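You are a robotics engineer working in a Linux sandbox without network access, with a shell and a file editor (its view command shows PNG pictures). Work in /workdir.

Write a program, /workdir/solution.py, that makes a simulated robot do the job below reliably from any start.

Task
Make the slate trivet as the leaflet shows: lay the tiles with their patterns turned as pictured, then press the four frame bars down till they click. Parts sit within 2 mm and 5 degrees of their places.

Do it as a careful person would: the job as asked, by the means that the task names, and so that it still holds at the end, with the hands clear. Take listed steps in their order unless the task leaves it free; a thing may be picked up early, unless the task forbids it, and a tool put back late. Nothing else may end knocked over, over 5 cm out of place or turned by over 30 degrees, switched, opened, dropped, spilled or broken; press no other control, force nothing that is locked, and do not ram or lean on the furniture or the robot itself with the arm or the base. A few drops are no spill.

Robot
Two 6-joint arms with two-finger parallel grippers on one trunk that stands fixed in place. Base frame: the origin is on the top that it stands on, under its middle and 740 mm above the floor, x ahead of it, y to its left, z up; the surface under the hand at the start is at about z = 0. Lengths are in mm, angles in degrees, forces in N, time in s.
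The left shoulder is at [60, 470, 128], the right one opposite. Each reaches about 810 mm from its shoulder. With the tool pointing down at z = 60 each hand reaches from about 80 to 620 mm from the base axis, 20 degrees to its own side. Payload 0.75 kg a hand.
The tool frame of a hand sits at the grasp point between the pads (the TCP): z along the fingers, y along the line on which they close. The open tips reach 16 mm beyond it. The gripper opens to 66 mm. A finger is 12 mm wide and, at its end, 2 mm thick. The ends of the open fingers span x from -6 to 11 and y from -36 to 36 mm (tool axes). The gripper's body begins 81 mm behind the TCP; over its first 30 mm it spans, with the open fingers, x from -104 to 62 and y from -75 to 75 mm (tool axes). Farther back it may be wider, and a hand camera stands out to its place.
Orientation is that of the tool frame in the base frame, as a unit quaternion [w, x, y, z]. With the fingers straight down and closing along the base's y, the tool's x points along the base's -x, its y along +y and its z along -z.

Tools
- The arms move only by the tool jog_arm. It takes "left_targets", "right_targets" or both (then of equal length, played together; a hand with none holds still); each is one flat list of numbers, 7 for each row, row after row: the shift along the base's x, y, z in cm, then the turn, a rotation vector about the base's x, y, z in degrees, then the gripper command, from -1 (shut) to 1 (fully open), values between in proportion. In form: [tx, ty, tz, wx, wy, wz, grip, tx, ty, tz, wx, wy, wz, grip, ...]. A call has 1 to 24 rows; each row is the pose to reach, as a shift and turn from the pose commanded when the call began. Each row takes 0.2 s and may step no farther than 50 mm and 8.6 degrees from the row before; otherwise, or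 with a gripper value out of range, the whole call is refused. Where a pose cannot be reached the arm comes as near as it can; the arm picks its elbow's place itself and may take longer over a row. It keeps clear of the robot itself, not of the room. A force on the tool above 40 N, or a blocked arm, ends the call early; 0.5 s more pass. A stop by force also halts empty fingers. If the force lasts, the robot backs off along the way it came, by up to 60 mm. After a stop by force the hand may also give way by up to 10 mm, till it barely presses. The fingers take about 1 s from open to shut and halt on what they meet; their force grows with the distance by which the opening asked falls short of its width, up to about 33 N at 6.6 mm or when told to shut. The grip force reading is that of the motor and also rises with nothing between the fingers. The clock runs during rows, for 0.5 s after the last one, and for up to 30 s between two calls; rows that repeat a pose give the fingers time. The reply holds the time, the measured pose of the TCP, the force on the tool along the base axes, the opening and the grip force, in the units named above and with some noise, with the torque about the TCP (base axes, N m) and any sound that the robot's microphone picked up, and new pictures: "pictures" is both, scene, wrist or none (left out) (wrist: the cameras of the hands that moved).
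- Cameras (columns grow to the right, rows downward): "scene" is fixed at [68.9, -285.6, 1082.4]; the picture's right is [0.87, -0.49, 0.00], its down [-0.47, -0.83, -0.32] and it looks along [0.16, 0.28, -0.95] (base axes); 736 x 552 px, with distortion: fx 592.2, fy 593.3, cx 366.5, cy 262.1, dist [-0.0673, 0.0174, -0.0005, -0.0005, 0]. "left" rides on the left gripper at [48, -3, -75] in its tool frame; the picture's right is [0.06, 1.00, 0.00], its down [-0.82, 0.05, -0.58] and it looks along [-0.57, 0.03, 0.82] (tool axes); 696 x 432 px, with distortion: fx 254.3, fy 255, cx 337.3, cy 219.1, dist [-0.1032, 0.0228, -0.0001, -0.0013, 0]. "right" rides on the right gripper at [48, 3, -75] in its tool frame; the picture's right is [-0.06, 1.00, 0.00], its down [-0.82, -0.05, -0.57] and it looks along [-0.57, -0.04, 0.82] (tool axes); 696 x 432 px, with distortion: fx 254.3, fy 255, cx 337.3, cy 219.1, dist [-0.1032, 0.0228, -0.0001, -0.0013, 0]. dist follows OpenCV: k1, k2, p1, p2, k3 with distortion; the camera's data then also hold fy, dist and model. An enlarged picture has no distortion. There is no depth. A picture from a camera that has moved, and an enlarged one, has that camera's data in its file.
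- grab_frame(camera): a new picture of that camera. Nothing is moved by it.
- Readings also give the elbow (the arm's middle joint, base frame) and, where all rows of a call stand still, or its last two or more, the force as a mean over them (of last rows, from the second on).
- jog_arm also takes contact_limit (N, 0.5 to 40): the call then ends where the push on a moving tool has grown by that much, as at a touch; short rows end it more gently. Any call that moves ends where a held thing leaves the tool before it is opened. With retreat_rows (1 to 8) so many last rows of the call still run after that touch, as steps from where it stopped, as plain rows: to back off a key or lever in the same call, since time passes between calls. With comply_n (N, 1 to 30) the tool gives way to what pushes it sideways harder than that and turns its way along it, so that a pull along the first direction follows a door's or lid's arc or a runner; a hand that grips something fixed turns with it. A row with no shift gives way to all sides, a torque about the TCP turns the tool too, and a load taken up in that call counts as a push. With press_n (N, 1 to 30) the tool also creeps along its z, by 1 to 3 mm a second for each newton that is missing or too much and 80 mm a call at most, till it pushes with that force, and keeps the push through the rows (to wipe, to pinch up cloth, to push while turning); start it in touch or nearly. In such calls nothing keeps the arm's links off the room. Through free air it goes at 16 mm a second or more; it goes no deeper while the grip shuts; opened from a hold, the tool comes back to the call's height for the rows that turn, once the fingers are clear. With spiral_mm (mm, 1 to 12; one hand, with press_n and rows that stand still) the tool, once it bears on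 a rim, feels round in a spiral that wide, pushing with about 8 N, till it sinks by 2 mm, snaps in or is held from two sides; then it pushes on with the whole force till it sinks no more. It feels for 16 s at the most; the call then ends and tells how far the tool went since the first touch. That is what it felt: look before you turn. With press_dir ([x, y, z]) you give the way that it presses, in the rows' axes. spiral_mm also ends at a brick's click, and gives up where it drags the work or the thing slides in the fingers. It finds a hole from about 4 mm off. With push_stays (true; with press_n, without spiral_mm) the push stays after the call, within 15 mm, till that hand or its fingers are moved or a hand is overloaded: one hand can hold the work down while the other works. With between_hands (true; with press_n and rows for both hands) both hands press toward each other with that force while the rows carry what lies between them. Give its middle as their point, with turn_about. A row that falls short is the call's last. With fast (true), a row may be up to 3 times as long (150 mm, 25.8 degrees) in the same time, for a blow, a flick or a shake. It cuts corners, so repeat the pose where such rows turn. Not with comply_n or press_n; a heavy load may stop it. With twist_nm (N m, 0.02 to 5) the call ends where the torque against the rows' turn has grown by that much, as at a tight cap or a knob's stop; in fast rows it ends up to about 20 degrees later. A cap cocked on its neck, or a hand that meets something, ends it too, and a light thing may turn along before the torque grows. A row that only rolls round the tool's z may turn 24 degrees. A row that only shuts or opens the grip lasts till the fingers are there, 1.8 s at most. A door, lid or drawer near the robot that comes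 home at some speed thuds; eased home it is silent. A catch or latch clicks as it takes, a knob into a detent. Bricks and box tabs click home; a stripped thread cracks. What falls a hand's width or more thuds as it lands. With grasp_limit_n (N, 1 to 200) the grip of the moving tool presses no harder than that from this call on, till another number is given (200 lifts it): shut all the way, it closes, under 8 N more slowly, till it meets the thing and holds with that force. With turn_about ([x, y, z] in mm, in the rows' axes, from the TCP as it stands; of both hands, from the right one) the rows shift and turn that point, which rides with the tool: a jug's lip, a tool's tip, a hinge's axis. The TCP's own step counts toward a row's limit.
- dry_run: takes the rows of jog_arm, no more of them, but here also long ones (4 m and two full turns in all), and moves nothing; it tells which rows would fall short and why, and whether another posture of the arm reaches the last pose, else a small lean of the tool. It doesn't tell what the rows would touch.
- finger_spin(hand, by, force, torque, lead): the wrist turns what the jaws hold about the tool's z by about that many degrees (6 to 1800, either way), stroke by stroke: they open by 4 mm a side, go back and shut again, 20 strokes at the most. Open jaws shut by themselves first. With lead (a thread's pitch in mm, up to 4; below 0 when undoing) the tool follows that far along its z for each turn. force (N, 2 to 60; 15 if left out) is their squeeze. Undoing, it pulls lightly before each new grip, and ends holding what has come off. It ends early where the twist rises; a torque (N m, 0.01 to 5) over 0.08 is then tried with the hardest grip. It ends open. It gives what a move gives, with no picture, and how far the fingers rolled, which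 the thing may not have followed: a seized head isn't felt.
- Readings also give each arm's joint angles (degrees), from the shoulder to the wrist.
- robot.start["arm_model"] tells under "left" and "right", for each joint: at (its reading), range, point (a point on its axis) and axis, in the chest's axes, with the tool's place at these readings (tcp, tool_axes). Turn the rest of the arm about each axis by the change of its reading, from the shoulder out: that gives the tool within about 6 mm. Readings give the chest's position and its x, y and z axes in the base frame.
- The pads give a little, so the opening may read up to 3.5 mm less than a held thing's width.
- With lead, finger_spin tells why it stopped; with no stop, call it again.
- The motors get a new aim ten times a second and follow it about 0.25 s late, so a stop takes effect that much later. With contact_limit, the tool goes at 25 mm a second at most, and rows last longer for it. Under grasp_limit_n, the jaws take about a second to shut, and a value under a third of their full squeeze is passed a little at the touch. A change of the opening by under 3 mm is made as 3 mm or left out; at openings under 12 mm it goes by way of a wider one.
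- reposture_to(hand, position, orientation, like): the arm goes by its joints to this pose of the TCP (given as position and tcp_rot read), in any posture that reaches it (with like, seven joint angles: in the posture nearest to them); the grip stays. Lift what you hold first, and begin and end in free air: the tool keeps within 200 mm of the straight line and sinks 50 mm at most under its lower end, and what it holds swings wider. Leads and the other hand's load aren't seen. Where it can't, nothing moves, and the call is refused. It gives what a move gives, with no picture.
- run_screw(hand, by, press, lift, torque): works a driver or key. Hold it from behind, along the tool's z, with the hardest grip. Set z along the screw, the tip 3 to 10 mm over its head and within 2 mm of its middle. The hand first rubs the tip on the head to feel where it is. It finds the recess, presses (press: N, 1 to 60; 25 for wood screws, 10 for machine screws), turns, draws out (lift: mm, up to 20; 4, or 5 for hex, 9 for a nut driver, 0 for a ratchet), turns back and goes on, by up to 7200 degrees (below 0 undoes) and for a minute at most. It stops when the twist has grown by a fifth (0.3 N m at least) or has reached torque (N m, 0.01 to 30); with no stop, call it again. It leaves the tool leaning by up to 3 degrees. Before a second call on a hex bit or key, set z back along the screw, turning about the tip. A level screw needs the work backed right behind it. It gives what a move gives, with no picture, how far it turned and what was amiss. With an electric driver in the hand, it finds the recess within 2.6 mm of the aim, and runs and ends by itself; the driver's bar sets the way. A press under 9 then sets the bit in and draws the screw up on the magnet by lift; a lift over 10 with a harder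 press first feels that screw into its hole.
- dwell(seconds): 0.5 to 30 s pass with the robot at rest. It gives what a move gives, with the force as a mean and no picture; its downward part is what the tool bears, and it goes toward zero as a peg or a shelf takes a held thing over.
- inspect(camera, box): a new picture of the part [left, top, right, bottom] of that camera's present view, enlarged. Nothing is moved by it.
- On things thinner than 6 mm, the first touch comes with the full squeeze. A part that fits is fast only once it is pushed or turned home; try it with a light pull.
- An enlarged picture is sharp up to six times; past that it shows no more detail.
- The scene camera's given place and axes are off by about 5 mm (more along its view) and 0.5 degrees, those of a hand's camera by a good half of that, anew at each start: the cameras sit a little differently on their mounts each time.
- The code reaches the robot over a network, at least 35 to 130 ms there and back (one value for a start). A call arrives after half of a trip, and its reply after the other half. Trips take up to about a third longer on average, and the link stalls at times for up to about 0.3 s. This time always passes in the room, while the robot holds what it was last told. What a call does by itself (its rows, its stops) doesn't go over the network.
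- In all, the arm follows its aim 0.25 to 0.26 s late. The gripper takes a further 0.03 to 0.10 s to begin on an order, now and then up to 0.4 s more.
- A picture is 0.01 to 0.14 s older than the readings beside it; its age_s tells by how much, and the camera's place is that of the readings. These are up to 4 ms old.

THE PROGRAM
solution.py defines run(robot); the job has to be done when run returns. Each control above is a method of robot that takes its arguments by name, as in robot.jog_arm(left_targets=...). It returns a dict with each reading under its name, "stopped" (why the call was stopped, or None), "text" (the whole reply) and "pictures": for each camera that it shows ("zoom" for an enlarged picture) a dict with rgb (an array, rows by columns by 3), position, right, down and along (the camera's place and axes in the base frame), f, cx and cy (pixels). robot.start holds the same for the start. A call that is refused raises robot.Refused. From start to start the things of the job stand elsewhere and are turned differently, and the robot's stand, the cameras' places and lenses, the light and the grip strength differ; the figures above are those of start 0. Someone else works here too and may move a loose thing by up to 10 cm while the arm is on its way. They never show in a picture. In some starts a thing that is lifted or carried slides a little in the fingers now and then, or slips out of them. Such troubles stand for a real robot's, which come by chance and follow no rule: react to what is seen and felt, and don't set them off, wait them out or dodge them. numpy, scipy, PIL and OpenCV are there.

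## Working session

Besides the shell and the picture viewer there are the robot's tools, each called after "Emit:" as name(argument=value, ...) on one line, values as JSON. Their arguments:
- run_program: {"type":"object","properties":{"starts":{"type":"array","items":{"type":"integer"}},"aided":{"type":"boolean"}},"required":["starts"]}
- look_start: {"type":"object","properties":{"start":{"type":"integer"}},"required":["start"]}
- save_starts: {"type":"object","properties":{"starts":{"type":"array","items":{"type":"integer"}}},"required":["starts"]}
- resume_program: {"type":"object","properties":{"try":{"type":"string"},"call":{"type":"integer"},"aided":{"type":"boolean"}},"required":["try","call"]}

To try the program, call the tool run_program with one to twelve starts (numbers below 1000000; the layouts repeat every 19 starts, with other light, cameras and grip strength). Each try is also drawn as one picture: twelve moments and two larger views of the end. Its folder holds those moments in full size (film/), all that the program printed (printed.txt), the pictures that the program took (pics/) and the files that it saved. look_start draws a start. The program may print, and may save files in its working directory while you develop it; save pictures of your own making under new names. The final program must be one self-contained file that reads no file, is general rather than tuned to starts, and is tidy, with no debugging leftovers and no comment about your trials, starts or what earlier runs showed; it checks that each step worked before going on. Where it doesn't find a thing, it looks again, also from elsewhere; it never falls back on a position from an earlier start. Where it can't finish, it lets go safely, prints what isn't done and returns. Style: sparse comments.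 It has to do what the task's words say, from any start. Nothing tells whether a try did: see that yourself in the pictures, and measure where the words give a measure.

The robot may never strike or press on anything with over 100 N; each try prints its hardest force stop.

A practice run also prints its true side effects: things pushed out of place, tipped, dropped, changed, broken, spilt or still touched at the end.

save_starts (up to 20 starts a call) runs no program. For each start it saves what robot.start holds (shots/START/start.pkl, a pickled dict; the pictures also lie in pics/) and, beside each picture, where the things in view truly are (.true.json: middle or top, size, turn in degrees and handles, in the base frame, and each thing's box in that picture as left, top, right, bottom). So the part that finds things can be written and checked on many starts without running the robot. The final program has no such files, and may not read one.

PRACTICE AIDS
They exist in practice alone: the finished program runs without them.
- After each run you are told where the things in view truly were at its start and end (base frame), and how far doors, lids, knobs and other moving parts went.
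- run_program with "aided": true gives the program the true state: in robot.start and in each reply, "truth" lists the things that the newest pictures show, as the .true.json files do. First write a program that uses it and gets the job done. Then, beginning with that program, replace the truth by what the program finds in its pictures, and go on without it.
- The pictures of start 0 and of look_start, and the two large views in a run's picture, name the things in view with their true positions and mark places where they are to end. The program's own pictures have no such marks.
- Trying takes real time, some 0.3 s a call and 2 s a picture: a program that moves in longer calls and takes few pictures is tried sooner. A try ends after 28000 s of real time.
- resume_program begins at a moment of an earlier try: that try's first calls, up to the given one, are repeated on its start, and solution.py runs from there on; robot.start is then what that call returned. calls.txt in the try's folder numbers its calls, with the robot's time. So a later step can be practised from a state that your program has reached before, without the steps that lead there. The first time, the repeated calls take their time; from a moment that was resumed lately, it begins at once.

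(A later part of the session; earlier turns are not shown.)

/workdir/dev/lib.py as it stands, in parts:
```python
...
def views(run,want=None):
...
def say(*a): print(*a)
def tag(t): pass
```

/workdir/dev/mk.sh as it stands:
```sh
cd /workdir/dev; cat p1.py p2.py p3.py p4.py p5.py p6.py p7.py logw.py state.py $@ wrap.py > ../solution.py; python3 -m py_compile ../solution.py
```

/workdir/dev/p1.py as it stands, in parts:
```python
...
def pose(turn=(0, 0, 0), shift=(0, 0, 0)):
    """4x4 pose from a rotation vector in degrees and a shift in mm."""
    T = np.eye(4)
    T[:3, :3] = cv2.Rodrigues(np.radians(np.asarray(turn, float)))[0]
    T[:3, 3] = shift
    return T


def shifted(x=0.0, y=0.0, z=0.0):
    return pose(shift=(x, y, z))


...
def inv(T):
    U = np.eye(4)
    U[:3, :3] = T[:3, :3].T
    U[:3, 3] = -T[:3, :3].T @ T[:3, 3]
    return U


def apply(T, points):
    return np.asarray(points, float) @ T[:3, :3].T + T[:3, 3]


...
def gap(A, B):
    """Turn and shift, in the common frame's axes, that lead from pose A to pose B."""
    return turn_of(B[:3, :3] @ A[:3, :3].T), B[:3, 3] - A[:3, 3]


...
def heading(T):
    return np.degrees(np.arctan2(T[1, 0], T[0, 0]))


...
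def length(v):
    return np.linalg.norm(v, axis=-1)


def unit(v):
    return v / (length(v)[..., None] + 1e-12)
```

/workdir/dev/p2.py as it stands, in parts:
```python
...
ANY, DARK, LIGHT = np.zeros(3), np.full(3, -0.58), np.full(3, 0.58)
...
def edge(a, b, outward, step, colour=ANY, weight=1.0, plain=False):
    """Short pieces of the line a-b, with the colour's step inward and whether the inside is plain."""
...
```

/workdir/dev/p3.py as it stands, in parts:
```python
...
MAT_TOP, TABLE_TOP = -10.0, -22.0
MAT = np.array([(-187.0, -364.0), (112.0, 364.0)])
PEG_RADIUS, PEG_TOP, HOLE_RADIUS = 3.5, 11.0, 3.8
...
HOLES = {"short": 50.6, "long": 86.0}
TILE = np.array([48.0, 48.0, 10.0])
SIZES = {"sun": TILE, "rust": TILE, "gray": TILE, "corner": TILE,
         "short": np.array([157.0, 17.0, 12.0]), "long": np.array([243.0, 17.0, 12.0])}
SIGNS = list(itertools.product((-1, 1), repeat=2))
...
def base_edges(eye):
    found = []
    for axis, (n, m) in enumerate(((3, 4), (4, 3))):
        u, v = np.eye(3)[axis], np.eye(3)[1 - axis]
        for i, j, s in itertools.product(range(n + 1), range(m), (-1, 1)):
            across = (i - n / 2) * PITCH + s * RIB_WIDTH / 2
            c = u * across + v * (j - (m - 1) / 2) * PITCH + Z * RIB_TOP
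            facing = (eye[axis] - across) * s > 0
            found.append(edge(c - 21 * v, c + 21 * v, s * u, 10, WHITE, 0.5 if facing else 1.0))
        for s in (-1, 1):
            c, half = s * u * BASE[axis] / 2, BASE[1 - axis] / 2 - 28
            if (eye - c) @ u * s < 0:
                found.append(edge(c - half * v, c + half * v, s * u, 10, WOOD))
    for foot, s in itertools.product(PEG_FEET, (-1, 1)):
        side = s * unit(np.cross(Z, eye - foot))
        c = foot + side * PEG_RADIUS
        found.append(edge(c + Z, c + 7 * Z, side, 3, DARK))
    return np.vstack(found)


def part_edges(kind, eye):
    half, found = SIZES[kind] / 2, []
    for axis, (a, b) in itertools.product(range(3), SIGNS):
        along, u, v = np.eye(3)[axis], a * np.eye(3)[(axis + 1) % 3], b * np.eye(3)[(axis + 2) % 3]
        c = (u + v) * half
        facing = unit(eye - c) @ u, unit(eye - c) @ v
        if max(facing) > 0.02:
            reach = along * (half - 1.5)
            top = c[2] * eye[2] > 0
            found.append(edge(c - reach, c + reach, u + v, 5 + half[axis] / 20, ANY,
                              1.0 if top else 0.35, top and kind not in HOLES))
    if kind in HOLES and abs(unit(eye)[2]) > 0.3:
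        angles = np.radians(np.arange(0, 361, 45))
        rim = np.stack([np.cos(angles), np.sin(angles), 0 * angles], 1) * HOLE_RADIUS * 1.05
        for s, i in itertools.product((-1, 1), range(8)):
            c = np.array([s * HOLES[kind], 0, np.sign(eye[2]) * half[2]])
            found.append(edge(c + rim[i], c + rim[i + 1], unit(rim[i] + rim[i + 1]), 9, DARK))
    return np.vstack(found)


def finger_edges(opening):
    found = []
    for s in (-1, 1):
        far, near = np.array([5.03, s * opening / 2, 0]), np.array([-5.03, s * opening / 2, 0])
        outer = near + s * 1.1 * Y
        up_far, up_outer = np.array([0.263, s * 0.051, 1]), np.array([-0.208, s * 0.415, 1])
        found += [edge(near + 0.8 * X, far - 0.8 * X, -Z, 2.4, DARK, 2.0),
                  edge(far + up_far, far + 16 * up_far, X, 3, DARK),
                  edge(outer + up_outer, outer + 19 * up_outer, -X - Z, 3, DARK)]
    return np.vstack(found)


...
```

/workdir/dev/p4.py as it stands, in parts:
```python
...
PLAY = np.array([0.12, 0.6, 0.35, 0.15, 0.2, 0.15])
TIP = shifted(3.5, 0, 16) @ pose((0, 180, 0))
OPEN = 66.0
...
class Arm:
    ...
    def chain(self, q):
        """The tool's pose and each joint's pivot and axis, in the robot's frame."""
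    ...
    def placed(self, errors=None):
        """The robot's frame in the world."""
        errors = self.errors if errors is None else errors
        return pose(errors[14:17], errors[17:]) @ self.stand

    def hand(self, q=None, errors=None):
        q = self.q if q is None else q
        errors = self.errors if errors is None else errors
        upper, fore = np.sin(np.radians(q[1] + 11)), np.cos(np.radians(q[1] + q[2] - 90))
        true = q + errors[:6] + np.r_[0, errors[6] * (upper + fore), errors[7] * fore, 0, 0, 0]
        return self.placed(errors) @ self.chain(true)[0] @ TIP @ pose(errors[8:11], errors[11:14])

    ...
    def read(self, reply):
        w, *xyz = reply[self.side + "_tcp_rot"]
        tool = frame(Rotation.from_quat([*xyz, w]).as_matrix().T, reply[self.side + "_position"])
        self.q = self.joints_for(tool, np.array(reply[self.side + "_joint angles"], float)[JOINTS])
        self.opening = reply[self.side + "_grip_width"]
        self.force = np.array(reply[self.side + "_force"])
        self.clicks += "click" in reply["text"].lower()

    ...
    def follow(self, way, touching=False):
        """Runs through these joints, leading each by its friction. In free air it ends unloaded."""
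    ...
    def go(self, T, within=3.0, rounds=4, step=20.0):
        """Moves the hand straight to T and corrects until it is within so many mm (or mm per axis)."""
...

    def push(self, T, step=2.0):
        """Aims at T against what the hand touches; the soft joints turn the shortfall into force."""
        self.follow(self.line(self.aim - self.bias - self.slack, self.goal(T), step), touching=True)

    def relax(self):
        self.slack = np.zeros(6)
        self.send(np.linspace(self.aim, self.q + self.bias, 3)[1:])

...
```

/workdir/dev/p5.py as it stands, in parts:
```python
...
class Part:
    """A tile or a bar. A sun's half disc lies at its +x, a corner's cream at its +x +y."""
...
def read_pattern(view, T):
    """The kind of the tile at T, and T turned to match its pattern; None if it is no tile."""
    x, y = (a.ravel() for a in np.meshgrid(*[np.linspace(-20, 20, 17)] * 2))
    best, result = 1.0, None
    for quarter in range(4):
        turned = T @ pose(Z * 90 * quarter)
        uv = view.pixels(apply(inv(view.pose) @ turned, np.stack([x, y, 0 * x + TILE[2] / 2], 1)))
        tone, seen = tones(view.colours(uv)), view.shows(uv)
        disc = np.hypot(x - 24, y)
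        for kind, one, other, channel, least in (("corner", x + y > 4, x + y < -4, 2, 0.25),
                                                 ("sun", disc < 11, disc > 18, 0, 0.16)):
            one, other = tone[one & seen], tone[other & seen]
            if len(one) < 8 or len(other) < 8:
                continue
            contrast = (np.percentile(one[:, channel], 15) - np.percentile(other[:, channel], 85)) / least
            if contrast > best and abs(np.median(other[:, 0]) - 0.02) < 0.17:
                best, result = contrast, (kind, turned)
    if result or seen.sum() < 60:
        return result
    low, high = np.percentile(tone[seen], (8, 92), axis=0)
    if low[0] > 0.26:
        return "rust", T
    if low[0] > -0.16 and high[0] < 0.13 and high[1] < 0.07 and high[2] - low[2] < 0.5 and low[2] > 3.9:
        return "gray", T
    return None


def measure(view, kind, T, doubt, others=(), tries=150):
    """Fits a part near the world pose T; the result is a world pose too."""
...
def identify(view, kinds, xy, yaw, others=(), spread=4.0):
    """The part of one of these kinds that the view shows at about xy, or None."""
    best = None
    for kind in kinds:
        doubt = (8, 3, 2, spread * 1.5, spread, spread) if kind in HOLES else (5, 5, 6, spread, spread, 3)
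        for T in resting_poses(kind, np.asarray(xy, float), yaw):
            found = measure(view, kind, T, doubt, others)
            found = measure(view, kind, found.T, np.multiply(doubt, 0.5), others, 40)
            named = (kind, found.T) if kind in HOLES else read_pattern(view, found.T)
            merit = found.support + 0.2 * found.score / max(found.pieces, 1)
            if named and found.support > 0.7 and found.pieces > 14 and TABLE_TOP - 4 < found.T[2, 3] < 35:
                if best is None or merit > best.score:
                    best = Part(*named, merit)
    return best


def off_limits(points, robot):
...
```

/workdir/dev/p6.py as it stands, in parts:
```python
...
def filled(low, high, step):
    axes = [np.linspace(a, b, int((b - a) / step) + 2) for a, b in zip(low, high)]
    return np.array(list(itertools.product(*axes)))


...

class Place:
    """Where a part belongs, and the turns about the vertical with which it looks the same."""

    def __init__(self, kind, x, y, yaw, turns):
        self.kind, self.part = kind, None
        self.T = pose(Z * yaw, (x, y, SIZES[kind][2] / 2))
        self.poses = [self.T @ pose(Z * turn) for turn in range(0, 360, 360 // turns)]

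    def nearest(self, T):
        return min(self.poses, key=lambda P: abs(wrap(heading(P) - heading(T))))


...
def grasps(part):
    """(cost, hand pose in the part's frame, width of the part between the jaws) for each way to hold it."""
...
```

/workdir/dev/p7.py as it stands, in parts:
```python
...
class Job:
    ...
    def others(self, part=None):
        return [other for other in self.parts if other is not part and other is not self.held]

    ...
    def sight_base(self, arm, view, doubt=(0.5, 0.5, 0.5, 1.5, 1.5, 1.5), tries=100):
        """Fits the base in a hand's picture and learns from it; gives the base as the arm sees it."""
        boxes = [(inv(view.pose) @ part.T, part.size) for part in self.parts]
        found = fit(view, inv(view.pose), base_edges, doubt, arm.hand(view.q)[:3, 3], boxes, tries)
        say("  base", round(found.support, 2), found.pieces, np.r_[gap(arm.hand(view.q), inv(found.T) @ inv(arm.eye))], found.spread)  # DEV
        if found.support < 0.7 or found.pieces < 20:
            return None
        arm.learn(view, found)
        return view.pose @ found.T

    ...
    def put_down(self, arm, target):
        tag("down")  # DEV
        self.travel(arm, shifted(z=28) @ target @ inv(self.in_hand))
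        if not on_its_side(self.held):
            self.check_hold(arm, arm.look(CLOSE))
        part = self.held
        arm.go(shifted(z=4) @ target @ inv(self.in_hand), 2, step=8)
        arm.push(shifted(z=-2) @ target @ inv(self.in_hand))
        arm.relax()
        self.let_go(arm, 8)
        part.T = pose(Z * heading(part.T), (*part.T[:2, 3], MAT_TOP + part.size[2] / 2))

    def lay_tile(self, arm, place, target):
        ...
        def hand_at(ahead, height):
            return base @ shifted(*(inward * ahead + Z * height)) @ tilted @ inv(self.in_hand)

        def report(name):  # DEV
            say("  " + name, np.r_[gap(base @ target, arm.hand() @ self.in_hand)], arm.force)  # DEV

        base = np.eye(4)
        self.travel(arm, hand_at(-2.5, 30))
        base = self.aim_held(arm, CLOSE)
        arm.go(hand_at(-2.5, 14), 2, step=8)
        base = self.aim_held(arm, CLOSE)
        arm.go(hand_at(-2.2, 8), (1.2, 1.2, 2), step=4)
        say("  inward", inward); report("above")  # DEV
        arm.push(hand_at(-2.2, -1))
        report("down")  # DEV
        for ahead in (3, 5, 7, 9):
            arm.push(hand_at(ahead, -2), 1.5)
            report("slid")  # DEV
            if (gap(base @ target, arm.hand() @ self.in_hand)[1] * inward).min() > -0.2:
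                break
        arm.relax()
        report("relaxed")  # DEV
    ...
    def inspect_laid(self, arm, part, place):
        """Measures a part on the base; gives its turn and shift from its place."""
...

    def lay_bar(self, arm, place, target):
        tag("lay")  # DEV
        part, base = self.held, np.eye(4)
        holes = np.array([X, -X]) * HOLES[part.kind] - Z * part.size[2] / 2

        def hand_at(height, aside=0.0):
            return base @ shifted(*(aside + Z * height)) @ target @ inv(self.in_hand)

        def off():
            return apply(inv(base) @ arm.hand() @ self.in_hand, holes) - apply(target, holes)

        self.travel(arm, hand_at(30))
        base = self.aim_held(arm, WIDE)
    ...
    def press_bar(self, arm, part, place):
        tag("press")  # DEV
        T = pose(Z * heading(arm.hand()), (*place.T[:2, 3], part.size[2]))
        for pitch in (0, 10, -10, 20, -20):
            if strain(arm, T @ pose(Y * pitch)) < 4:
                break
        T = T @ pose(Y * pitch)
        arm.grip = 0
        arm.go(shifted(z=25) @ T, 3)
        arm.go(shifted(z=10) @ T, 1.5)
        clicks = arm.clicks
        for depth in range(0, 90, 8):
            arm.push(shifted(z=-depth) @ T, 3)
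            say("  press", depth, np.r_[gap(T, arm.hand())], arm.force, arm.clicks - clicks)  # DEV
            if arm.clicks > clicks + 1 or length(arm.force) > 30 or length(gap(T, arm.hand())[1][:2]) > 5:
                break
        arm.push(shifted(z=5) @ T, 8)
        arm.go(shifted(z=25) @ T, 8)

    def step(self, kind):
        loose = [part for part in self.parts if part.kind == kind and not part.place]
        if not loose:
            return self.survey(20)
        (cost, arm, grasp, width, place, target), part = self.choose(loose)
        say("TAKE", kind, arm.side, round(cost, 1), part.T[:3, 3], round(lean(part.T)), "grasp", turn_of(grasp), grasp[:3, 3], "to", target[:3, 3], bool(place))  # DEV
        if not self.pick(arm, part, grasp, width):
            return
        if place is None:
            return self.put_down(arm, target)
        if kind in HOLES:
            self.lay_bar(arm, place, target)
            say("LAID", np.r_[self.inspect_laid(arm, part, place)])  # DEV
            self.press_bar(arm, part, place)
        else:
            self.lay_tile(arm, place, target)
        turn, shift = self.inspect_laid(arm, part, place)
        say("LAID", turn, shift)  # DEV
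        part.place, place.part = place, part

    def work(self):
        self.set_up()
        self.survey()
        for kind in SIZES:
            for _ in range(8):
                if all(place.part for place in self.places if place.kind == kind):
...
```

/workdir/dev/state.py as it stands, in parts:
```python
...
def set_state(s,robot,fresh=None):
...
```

View /workdir/tmp/a.png

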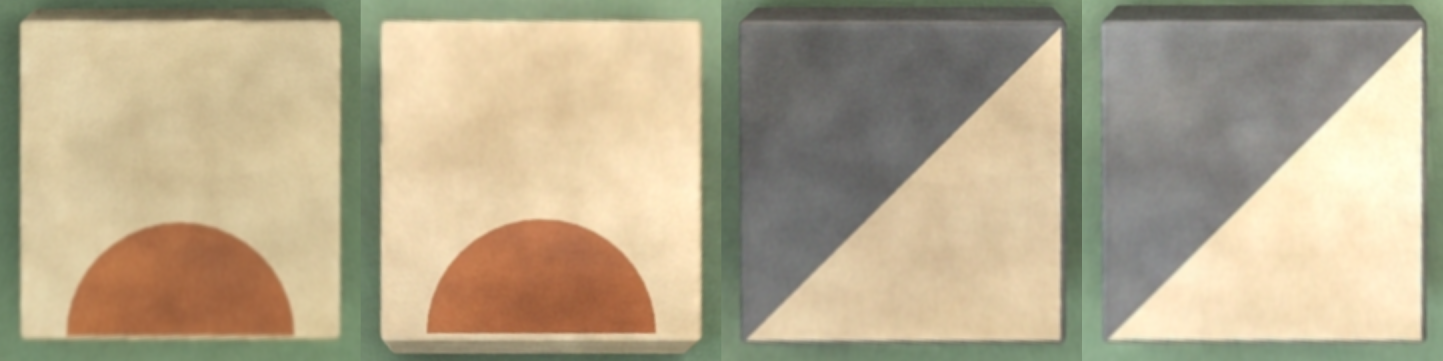

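```bash
cd /workdir/dev; cat > ed.py <<'E'
def sub(f,a,b,n=1):
    f='/workdir/dev/'+f;s=open(f).read(); assert a in s,(f,a); open(f,'w').write(s.replace(a,b,n))
def between(f,a,b,new):
    f='/workdir/dev/'+f;s=open(f).read(); i=s.index(a); k=s.index(b,i+1) if b else len(s); open(f,'w').write(s[:i]+new+s[k:])
E
python3 - <<'E'
from ed import *
between('p3.py','def part_edges','def finger_edges','''def polygon(corners, colour, step):
    corners = np.asarray(corners, float)
    return np.vstack([edge(a, b, unit(np.cross(b - a, Z)), step, colour)
                      for a, b in zip(corners, np.roll(corners, -1, 0))])


def arc(centre, radius, angles):
    return [np.add(centre, (radius * np.cos(a), radius * np.sin(a), 0)) for a in np.radians(angles)]


# The patterns end 1 mm short of the sides named with them, and stand in for those sides.
PATTERNS = {"sun": (polygon(arc((23, 0, 5), 17.2, np.linspace(90, 270, 9)), DARK, 6), X),
            "corner": (polygon([(23, 23, 5), (-23, 23, 5), (23, -23, 5)], LIGHT, 6), X + Y)}


def part_edges(kind, eye):
    half, found, bordered = SIZES[kind] / 2, [], ANY
    if kind in PATTERNS:
        pattern, bordered = PATTERNS[kind]
        found.append(pattern)
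    for axis, (a, b) in itertools.product(range(3), SIGNS):
        along, u, v = np.eye(3)[axis], a * np.eye(3)[(axis + 1) % 3], b * np.eye(3)[(axis + 2) % 3]
        c = (u + v) * half
        top = c[2] * eye[2] > 0
        if max(unit(eye - c) @ u, unit(eye - c) @ v) > 0.02 and not (top and c @ bordered > 0):
            reach = along * (half - 1.5)
            found.append(edge(c - reach, c + reach, u + v, 5 + half[axis] / 20, ANY,
                              1.0 if top else 0.35, top and kind not in HOLES))
    if kind in HOLES and abs(unit(eye)[2]) > 0.3:
        for s in (-1, 1):
            centre = s * HOLES[kind], 0, np.sign(eye[2]) * half[2]
            found.append(polygon(arc(centre, HOLE_RADIUS * 1.05, range(0, 360, 45)), DARK, 9))
    return np.vstack(found)


''')
sub('p5.py','''                    best = Part(*named, merit)
    return best''','''                    best = Part(*named, merit)
    if best and best.kind in PATTERNS:
        best.T = measure(view, best.kind, best.T, (3, 3, 2, 1.5, 1.5, 4), others, 40).T
    return best''')
sub('p5.py','disc = np.hypot(x - 24, y)','disc = np.hypot(x - 23, y)')
sub('p5.py','disc < 11, disc > 18','disc < 12, disc > 21')
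sub('p4.py','''TIP = shifted''','''STIFFNESS = np.array([1.0, 3.5, 2.5, 1.5, 2.5, 1.0])  # N m per degree
TIP = shifted''')
between('p4.py','    def push(self','    def relax','''    def push(self, T, force=(0, 0, 0), steps=3):
        """Aims at T against what the hand touches, and so far past it that the soft joints give this force."""
        goal, last = self.goal(T), self.aim - self.bias - self.slack
        _, pivots, axes = self.chain(goal)
        into = inv(self.placed())
        torques = np.cross(axes, apply(into, T[:3, 3]) - pivots) @ into[:3, :3] @ force / 1000
        self.follow(np.linspace(last, goal + torques / STIFFNESS, steps + 1)[1:], touching=True)

''')
sub('p6.py','''class Place:''','''def resting(part):
    """The part's pose, raised to where it does not sink into the mat or the table."""
    points = apply(part.T, filled(-part.size / 2, part.size / 2, 12))
    on_mat = ((points[:, :2] > MAT[0] + 8) & (points[:, :2] < MAT[1] - 8)).all(1)
    return shifted(z=max(0, (np.where(on_mat, MAT_TOP, TABLE_TOP) - points[:, 2]).max() - 0.5)) @ part.T


class Place:''')
sub('p7.py','''        found = []
        for cost, grasp, width in grasps(part):
            T = part.T @ grasp''','''        found, lying = [], resting(part)
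        for cost, grasp, width in grasps(part):
            T = lying @ grasp''')
sub('p7.py','found.support < 0.7 or found.pieces < 20:','found.support < 0.7 or found.pieces < 11:')
between('p7.py','        arm.push(hand_at(-2.2, -1))','        arm.relax()\n        report','''        arm.push(hand_at(-2.2, 0), steps=5)
        report("down")  # DEV
        if off()[2] > 4.2:
            arm.push(hand_at(-2.2, -3))
            report("down")  # DEV
        outward = unit(target[:3, 3] - apply(arm.placed(), arm.pivots[1]))
        for axis in sorted((X, Y), key=lambda axis: abs(axis @ outward)) * 2:
            way = axis * (inward @ axis)
            for force in (1.5, 3.0, 5.0) if way.any() else ():
                if off() @ way > -0.1:
                    break
                held = off() * (X + Y - axis) + way + Z * (off()[2] - 1)
                arm.push(base @ shifted(*held) @ tilted @ inv(self.in_hand), force * way - 0.5 * Z)
                report(f"slid {way[:2]} {force}")  # DEV
''')
sub('p7.py','''        def report(name):  # DEV''','''        def off():
            return gap(base @ target, arm.hand() @ self.in_hand)[1]

        def report(name):  # DEV''')
sub('p7.py','''    def lay_bar(self''','''    def nudge(self, arm, part, place):
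        """Drags a tile that rests on a rib into its pocket with the fingertips."""
        tag("nudge")  # DEV
        target = place.nearest(part.T)
        T = arm.hand()
        T[:3, 3] = apply(part.T, Z * TILE[2] / 2)
        there = pose(shift=target[:3, 3]) @ pose(Z * (heading(target) - heading(part.T))) @ pose(shift=-part.T[:3, 3])
        there[2, 3] = 0
        arm.grip = 16
        arm.go(shifted(z=8) @ T, 3)
        arm.push(shifted(z=-1) @ T, -3 * Z, 5)
        say("  touch", np.r_[gap(T, arm.hand())], arm.force)  # DEV
        goal, way = there @ arm.hand(), unit((target[:3, 3] - part.T[:3, 3]) * (X + Y))
        for force in (1.5, 3.0, 5.0):
            arm.push(shifted(*(way - Z)) @ goal, force * way - 3 * Z)
            say("  drag", np.r_[gap(goal, arm.hand())], arm.force)  # DEV
            if gap(goal, arm.hand())[1] @ way > 0.5:
                break
        arm.relax()
        arm.go(shifted(z=14) @ arm.hand(), 6, step=5)
        part.T = target

    def lay_bar(self''')
sub('p7.py','''        say("LAID", turn, shift)  # DEV
''','''        say("LAID", turn, shift)  # DEV
        for _ in range(3 if kind not in HOLES else 0):
            if abs(shift[:2]).max() < 1.5 and length(turn) < 2.3:
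                break
            self.nudge(arm, part, place)
            turn, shift = self.inspect_laid(arm, part, place)
            say("NUDGED", turn, shift)  # DEV
''')
sub('p7.py','arm.push(shifted(z=-depth) @ T, 3)','arm.push(T, -Z * depth)')
sub('p7.py','for depth in range(0, 90, 8):','for depth in range(2, 34, 4):')
sub('p7.py','arm.push(shifted(z=5) @ T, 8)','arm.relax()')
E
cat > /workdir/tmp/v.py <<'E'
import sys;sys.path.insert(0,'/workdir/dev')
from lib import *
S=pickle.load(open('/workdir/runs/011_start15/states.pkl','rb'))
ims=[]
for v in views('11',['check']):
    i=v.n['index'];j=set_state(S[i-1],None);arm=j.active
    part=min(j.parts,key=lambda p:length(p.T[:3,3]-arm.hand()[:3,3]))
    if part.kind not in PATTERNS: continue
    base=j.sight_base(arm,v);v.pose=inv(base)@v.pose
    f=measure(v,part.kind,part.T,(2.5,2.5,2,2,2,1.5),j.others(part))
    print(i,part.kind,round(f.support,2),np.r_[gap(part.T,f.T)],f.spread)
E
python3 /workdir/tmp/v.py; python3 s1.py 11; sh mk.sh
```

```text
  base 1.0 97 [-0.12 -0.1   0.09 -0.19 -0.26 -0.36] [0.12 0.08 0.05 0.11 0.11 0.08]
92 sun 0.95 [-0.41 -0.56 -0.06  0.57 -0.18  0.57] [1.2  0.61 0.25 0.1  0.08 0.3 ]
  base 1.0 109 [ 0.13 -0.02 -0.01 -0.08 -0.1  -0.01] [0.08 0.09 0.05 0.12 0.09 0.07]
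119 sun 1.0 [-0.15  0.09 -0.01  0.41  0.4  -0.4 ] [0.89 0.45 0.23 0.13 0.07 0.29]
  base 0.88 40 [-0.01  0.03  0.05  0.35 -0.33 -0.07] [0.36 0.32 0.1  0.34 0.27 0.38]
318 corner 1.0 [ 1.19 -2.68  0.06  3.35  0.38  2.67] [0.95 0.56 0.21 0.1  0.07 0.29]
  base 1.0 26 [ 0.    0.07  0.04 -0.37 -1.13 -1.19] [0.44 0.4  0.14 0.28 0.39 0.54]
342 corner 1.0 [ 1.16 -1.4   0.26 -0.2  -0.5   0.92] [0.91 0.54 0.22 0.12 0.07 0.32]
11 15 16 time 1.8
offset [331.52   0.36  22.26] [343.36   2.    21.43]
s 0 s 0 c 0 c 0    corner corner [323.0, 262.0, 17.0] 1.3 [0.86 1.13 1.16] 0 5 0
c 0 missed []
```

Emit:
run_program(starts=[15,4])

```text
start 15: the program crashed; ended at 721 s after 440 calls; force stops 1, the hardest at 40 N; side effects: none; picture: runs/013_start15/film.png
truly, at the start (base frame, mm): corner tile middle [323.0, 180.0, 17.0], turned 2.0 degrees; rust tile middle [222.0, 283.0, 17.0], turned 23.0 degrees; rust tile middle [312.0, -178.0, 17.0], turned 112.0 degrees; corner tile middle [408.0, -191.0, 17.0], turned 153.0 degrees; gray tile middle [407.0, 283.0, 17.0], turned 69.0 degrees; half sun tile middle [403.0, -262.0, 17.0], turned -178.0 degrees; half sun tile middle [193.0, -58.0, 17.0], turned -75.0 degrees; gray tile middle [243.0, -180.0, 17.0], turned -93.0 degrees; corner tile middle [248.0, -248.0, 17.0], turned -176.0 degrees; rust tile middle [179.0, 41.0, 17.0], turned -175.0 degrees; rust tile middle [325.0, -413.0, 5.0], turned 20.0 degrees; corner tile middle [323.0, 262.0, 17.0], turned -86.0 degrees; long frame bar middle [146.0, 218.0, 18.0], turned 79.0 degrees; long frame bar middle [168.0, -231.0, 18.0], turned 81.0 degrees; short frame bar middle [325.0, 335.0, 18.0], turned -90.0 degrees; short frame bar middle [439.0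, -360.0, 18.0], turned -130.0 degrees
truly, at the end (base frame, mm): corner tile middle [280.0, 78.0, 27.0], turned -90.0 degrees; rust tile middle [383.0, 27.0, 27.0], turned 0.0 degrees; rust tile middle [383.0, -25.0, 27.0], turned 89.0 degrees; corner tile middle [383.0, -76.0, 27.0], turned 90.0 degrees; gray tile middle [331.0, 78.0, 27.0], turned 90.0 degrees; half sun tile middle [332.0, -24.0, 27.0], turned 90.0 degrees; half sun tile middle [332.0, 27.0, 27.0], turned -90.0 degrees; gray tile middle [332.0, -76.0, 27.0], turned -90.0 degrees; corner tile middle [280.0, -75.0, 27.0], turned 0.0 degrees; rust tile middle [281.0, 27.0, 27.0], turned 180.0 degrees; rust tile middle [281.0, -25.0, 27.0], turned 0.0 degrees; corner tile middle [383.0, 78.0, 27.0], turned 180.0 degrees; long frame bar middle [146.0, 218.0, 18.0], turned 78.0 degrees; long frame bar middle [168.0, -231.0, 18.0], turned 81.0 degrees; short frame bar middle [325.0, 335.0, 18.0], turned -90.0 degrees; short frame bar middle [331.0, -112.0, 28.0], turned -90.0 degrees
]   part short 0.93 30 [ 0.05 -0.24  0.08 -0.18 -0.05 -0.84] [0.99 0.37 0.09 0.12 0.11 0.42]
[420]   grasp [ 0.17 -0.04 -0.08 -0.17  0.56  0.89] [ 0.1 -0.4 -0.6]
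[421]   width 15.4 [ 0.17 -0.04 -0.08 -0.17  0.55  0.99] [ 1.3 -0.5 -0.7]
[423]   hold 0.81 27 [-0.03  2.8  -0.49 -0.17 -0.04  1.02] [0.4  0.89 0.1  0.2  0.07 0.55] 15.4
[423]   base 0.85 13 [ 0.02  0.01 -0.05 -0.15 -0.03  0.01] [0.47 0.48 0.22 0.36 0.37 0.54]
[425]   hold 0.92 25 [ 0.01 -0.41  0.07  0.09 -0.02  0.01] [0.4  0.89 0.1  0.2  0.08 0.56] 15.4
[425]   base 0.0 0 [-0.01  0.06 -0.39 -0.36  1.78  0.01] [99. 99. 99. 99. 99. 99.]
[426]   above [-0.61  0.33 14.73 -0.61 -0.04 14.94]
[427]   down [0.31 1.06 4.93 0.32 1.5  4.42] [0.1 1.8 1.9]
[432]   base 1.0 15 [ 0.03  0.05 -0.13 -0.5   1.14 -0.11] [0.47 0.49 0.12 0.6  0.36 1.44]
[432]   part short 1.0 44 [ 0.48 -0.53  0.13  0.02  2.92 -1.23] [2.25 0.45 0.07 0.16 0.23 0.46]
[432] LAID [ 0.48 -0.53  0.13  0.02  2.92  0.77]
[436]   press 2 [ 0.14 -0.38 -0.45  1.14 -1.33  2.81] [ 0.1 -0.2 15.6] 0
[437]   press 6 [ 0.03 -0.38 -0.33  0.64 -1.56  2.01] [ 0.1 -0.5 19.6] 0
[438]   press 10 [ 0.03 -0.38 -0.33  0.74 -1.56  2.01] [-0.4 -2.3 23.9] 0
[439]   press 14 [ 0.03 -0.38 -0.33  0.74 -1.56  2.01] [-1.6 -3.  29. ] 0
Traceback (most recent call last):
  File "solution.py", line 1458, in run
    else: j.work()
          ~~~~~~^^
  File "solution.py", line 1383, in work
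    self.step(kind)
    ~~~~~~~~~^^^^^^
  File "solution.py", line 1363, in step
    self.press_bar(arm, part, place)
    ~~~~~~~~~~~~~~^^^^^^^^^^^^^^^^^^
  File "solution.py", line 1343, in press_bar
    arm.push(T, -Z * depth)
    ~~~~~~~~^^^^^^^^^^^^^^^
  File "solution.py", line 508, in push
    self.follow(np.linspace(last, goal + torques / STIFFNESS, steps + 1)[1:], touching=True)
    ~~~~~~~~~~~^^^^^^^^^^^^^^^^^^^^^^^^^^^^^^^^^^^^^^^^^^^^^^^^^^^^^^^^^^^^^^^^^^^^^^^^^^^^^
  File "solution.py", line 482, in follow
    self.send(aims)
    ~~~~~~~~~^^^^^^
  File "solution.py", line 467, in send
    raise Trouble(f"the {self.side} arm was stopped: {reply['stopped']}")
<run_path>.Trouble: the right arm was stopped: stopped in row 5 (right hand): the force on the tool passed its limit at 40 N (the readings are from after the stop); the commanded pose is now the measured one

start 4: the program crashed; ended at 1076 s after 715 calls; force stops 0; side effects: trivet long0 is still touched; picture: runs/013_start4/film.png
truly, at the start (base frame, mm): corner tile middle [323.0, 180.0, 17.0], turned 2.0 degrees; rust tile middle [179.0, 5.0, 17.0], turned 18.0 degrees; rust tile middle [318.0, -404.0, 5.0], turned 93.0 degrees; corner tile middle [271.0, -329.0, 17.0], turned 174.0 degrees; gray tile middle [416.0, 252.0, 17.0], turned -6.0 degrees; half sun tile middle [423.0, -283.0, 17.0], turned 39.0 degrees; half sun tile middle [243.0, 180.0, 17.0], turned -89.0 degrees; gray tile middle [347.0, -171.0, 17.0], turned -4.0 degrees; corner tile middle [259.0, -253.0, 17.0], turned 116.0 degrees; rust tile middle [403.0, 180.0, 17.0], turned -88.0 degrees; rust tile middle [420.0, -183.0, 17.0], turned -110.0 degrees; corner tile middle [239.0, 295.0, 17.0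], turned -24.0 degrees; long frame bar middle [161.0, 233.0, 18.0], turned -86.0 degrees; long frame bar middle [137.0, -151.0, 17.0], turned 65.0 degrees; short frame bar middle [372.0, 337.0, 18.0], turned -108.0 degrees; short frame bar middle [420.0, -341.0, 18.0], turned -90.0 degrees
truly, at the end (base frame, mm): corner tile middle [280.0, 79.0, 27.0], turned -89.0 degrees; rust tile middle [280.0, 27.0, 27.0], turned 0.0 degrees; rust tile middle [281.0, -25.0, 27.0], turned 90.0 degrees; corner tile middle [281.0, -76.0, 27.0], turned 0.0 degrees; gray tile middle [331.0, 78.0, 27.0], turned 0.0 degrees; half sun tile middle [332.0, -24.0, 27.0], turned 90.0 degrees; half sun tile middle [243.0, 180.0, 17.0], turned -89.0 degrees; gray tile middle [332.0, -75.0, 27.0], turned 0.0 degrees; corner tile middle [383.0, -75.0, 27.0], turned 90.0 degrees; rust tile middle [383.0, 28.0, 27.0], turned -90.0 degrees; rust tile middle [383.0, -24.0, 27.0], turned -90.0 degrees; corner tile middle [383.0, 79.0, 27.0], turned -179.0 degrees; long frame bar middle [158.0, 233.0, 18.0], turned -86.0 degrees; long frame bar middle [135.0, -150.0, 16.0], turned 66.0 degrees; short frame bar middle [331.0, 115.0, 28.0], turned -90.0 degrees; short frame bar middle [332.0, -111.0, 28.0], turned -90.0 degrees
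684]   width 15.5 [-0.04  0.17  0.17 -1.09  0.29 -0.01] [0.7 0.6 1.2]
[686]   hold 0.86 29 [ 0.04 -0.48 -0.09 -0.19 -0.25 -0.25] [0.4  0.38 0.08 0.14 0.07 0.39] 15.5
[686]   base 0.0 0 [-0. -0.  0. -0.  0.  0.] [99. 99. 99. 99. 99. 99.]
[688]   hold 0.93 29 [-0.01  0.34 -0.01 -0.07  0.08  0.36] [0.4  0.37 0.08 0.12 0.07 0.37] 15.5
[688]   base 0.0 0 [-0. -0. -0. -0.  0.  0.] [99. 99. 99. 99. 99. 99.]
[689]   above [ 0.4  -0.31 14.46  0.41 -0.67 14.65]
[690]   down [0.24 1.53 4.42 0.25 1.16 4.22] [1.1 0.8 2.3]
[695]   base 1.0 14 [-0.15  0.04 -0.22 -0.47 -1.5  -0.13] [0.48 0.49 0.18 0.56 0.37 1.46]
[695]   part short 1.0 44 [ 0.5   0.39 -0.13  0.31 -0.31 -0.86] [2.2  0.5  0.07 0.13 0.23 0.48]
[695] LAID [ 0.5   0.39 -0.13  0.31 -0.31  1.14]
[698]   press 2 [-0.08 -0.16 -0.15 -1.19  0.44  2.23] [-1.8 -2.3 11.4] 0
[699]   press 6 [-0.08 -0.16 -0.15 -1.8   0.14  1.02] [-1.  -2.1 17.2] 0
[700]   press 10 [-0.08 -0.27 -0.15 -1.77  0.14  0.91] [ 0.  -0.5 23.4] 0
[701]   press 14 [-0.08 -0.39 -0.15 -1.84  0.14  1.01] [ 0.  -0.7 24.3] 0
[702]   press 18 [-0.08 -0.39 -0.15 -1.84  0.14  0.91] [-0.3  0.  34.9] 0
[706]   base 1.0 17 [-0.16  0.02 -0.24 -0.12 -1.65 -0.06] [0.47 0.49 0.14 0.43 0.39 1.49]
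[706]   part short 0.98 44 [ 0.59  0.4  -0.   -0.43  0.12 -0.72] [2.21 0.65 0.08 0.09 0.23 0.51]
[706] LAID [ 1.09  0.79 -0.13] [-0.11 -0.19  0.42]
[706] TAKE long left 6.5 [-169.33  233.06   -1.88] 84 grasp [-90.  -0.  -0.] [-48.    2.5   0. ] to [-146.  100.    0.] False
[709]   part long 0.84 76 [  0.72 -10.27  -0.1   -2.36   1.26  -2.32] [0.41 0.37 1.68 2.12 0.56 0.17]
[713]   part long 0.77 18 [-0.16  0.07  0.05  0.2   0.01 -0.11] [0.97 0.13 0.91 1.   0.95 0.2 ]
[714]   grasp [ 0.32  0.02 -0.03 -0.11 -0.24  0.55] [-0.3 -0.5 -0.8]
[715]   width 15.5 [ 0.32  0.02 -0.03 -0.11 -0.34  0.55] [ 0.5  0.  -0.9]
Traceback (most recent call last):
  File "solution.py", line 1458, in run
    else: j.work()
          ~~~~~~^^
  File "solution.py", line 1383, in work
    self.step(kind)
    ~~~~~~~~~^^^^^^
  File "solution.py", line 1356, in step
    if not self.pick(arm, part, grasp, width):
           ~~~~~~~~~^^^^^^^^^^^^^^^^^^^^^^^^^
  File "solution.py", line 1168, in pick
    raise Trouble("the part was not gripped")
<run_path>.Trouble: the part was not gripped
```

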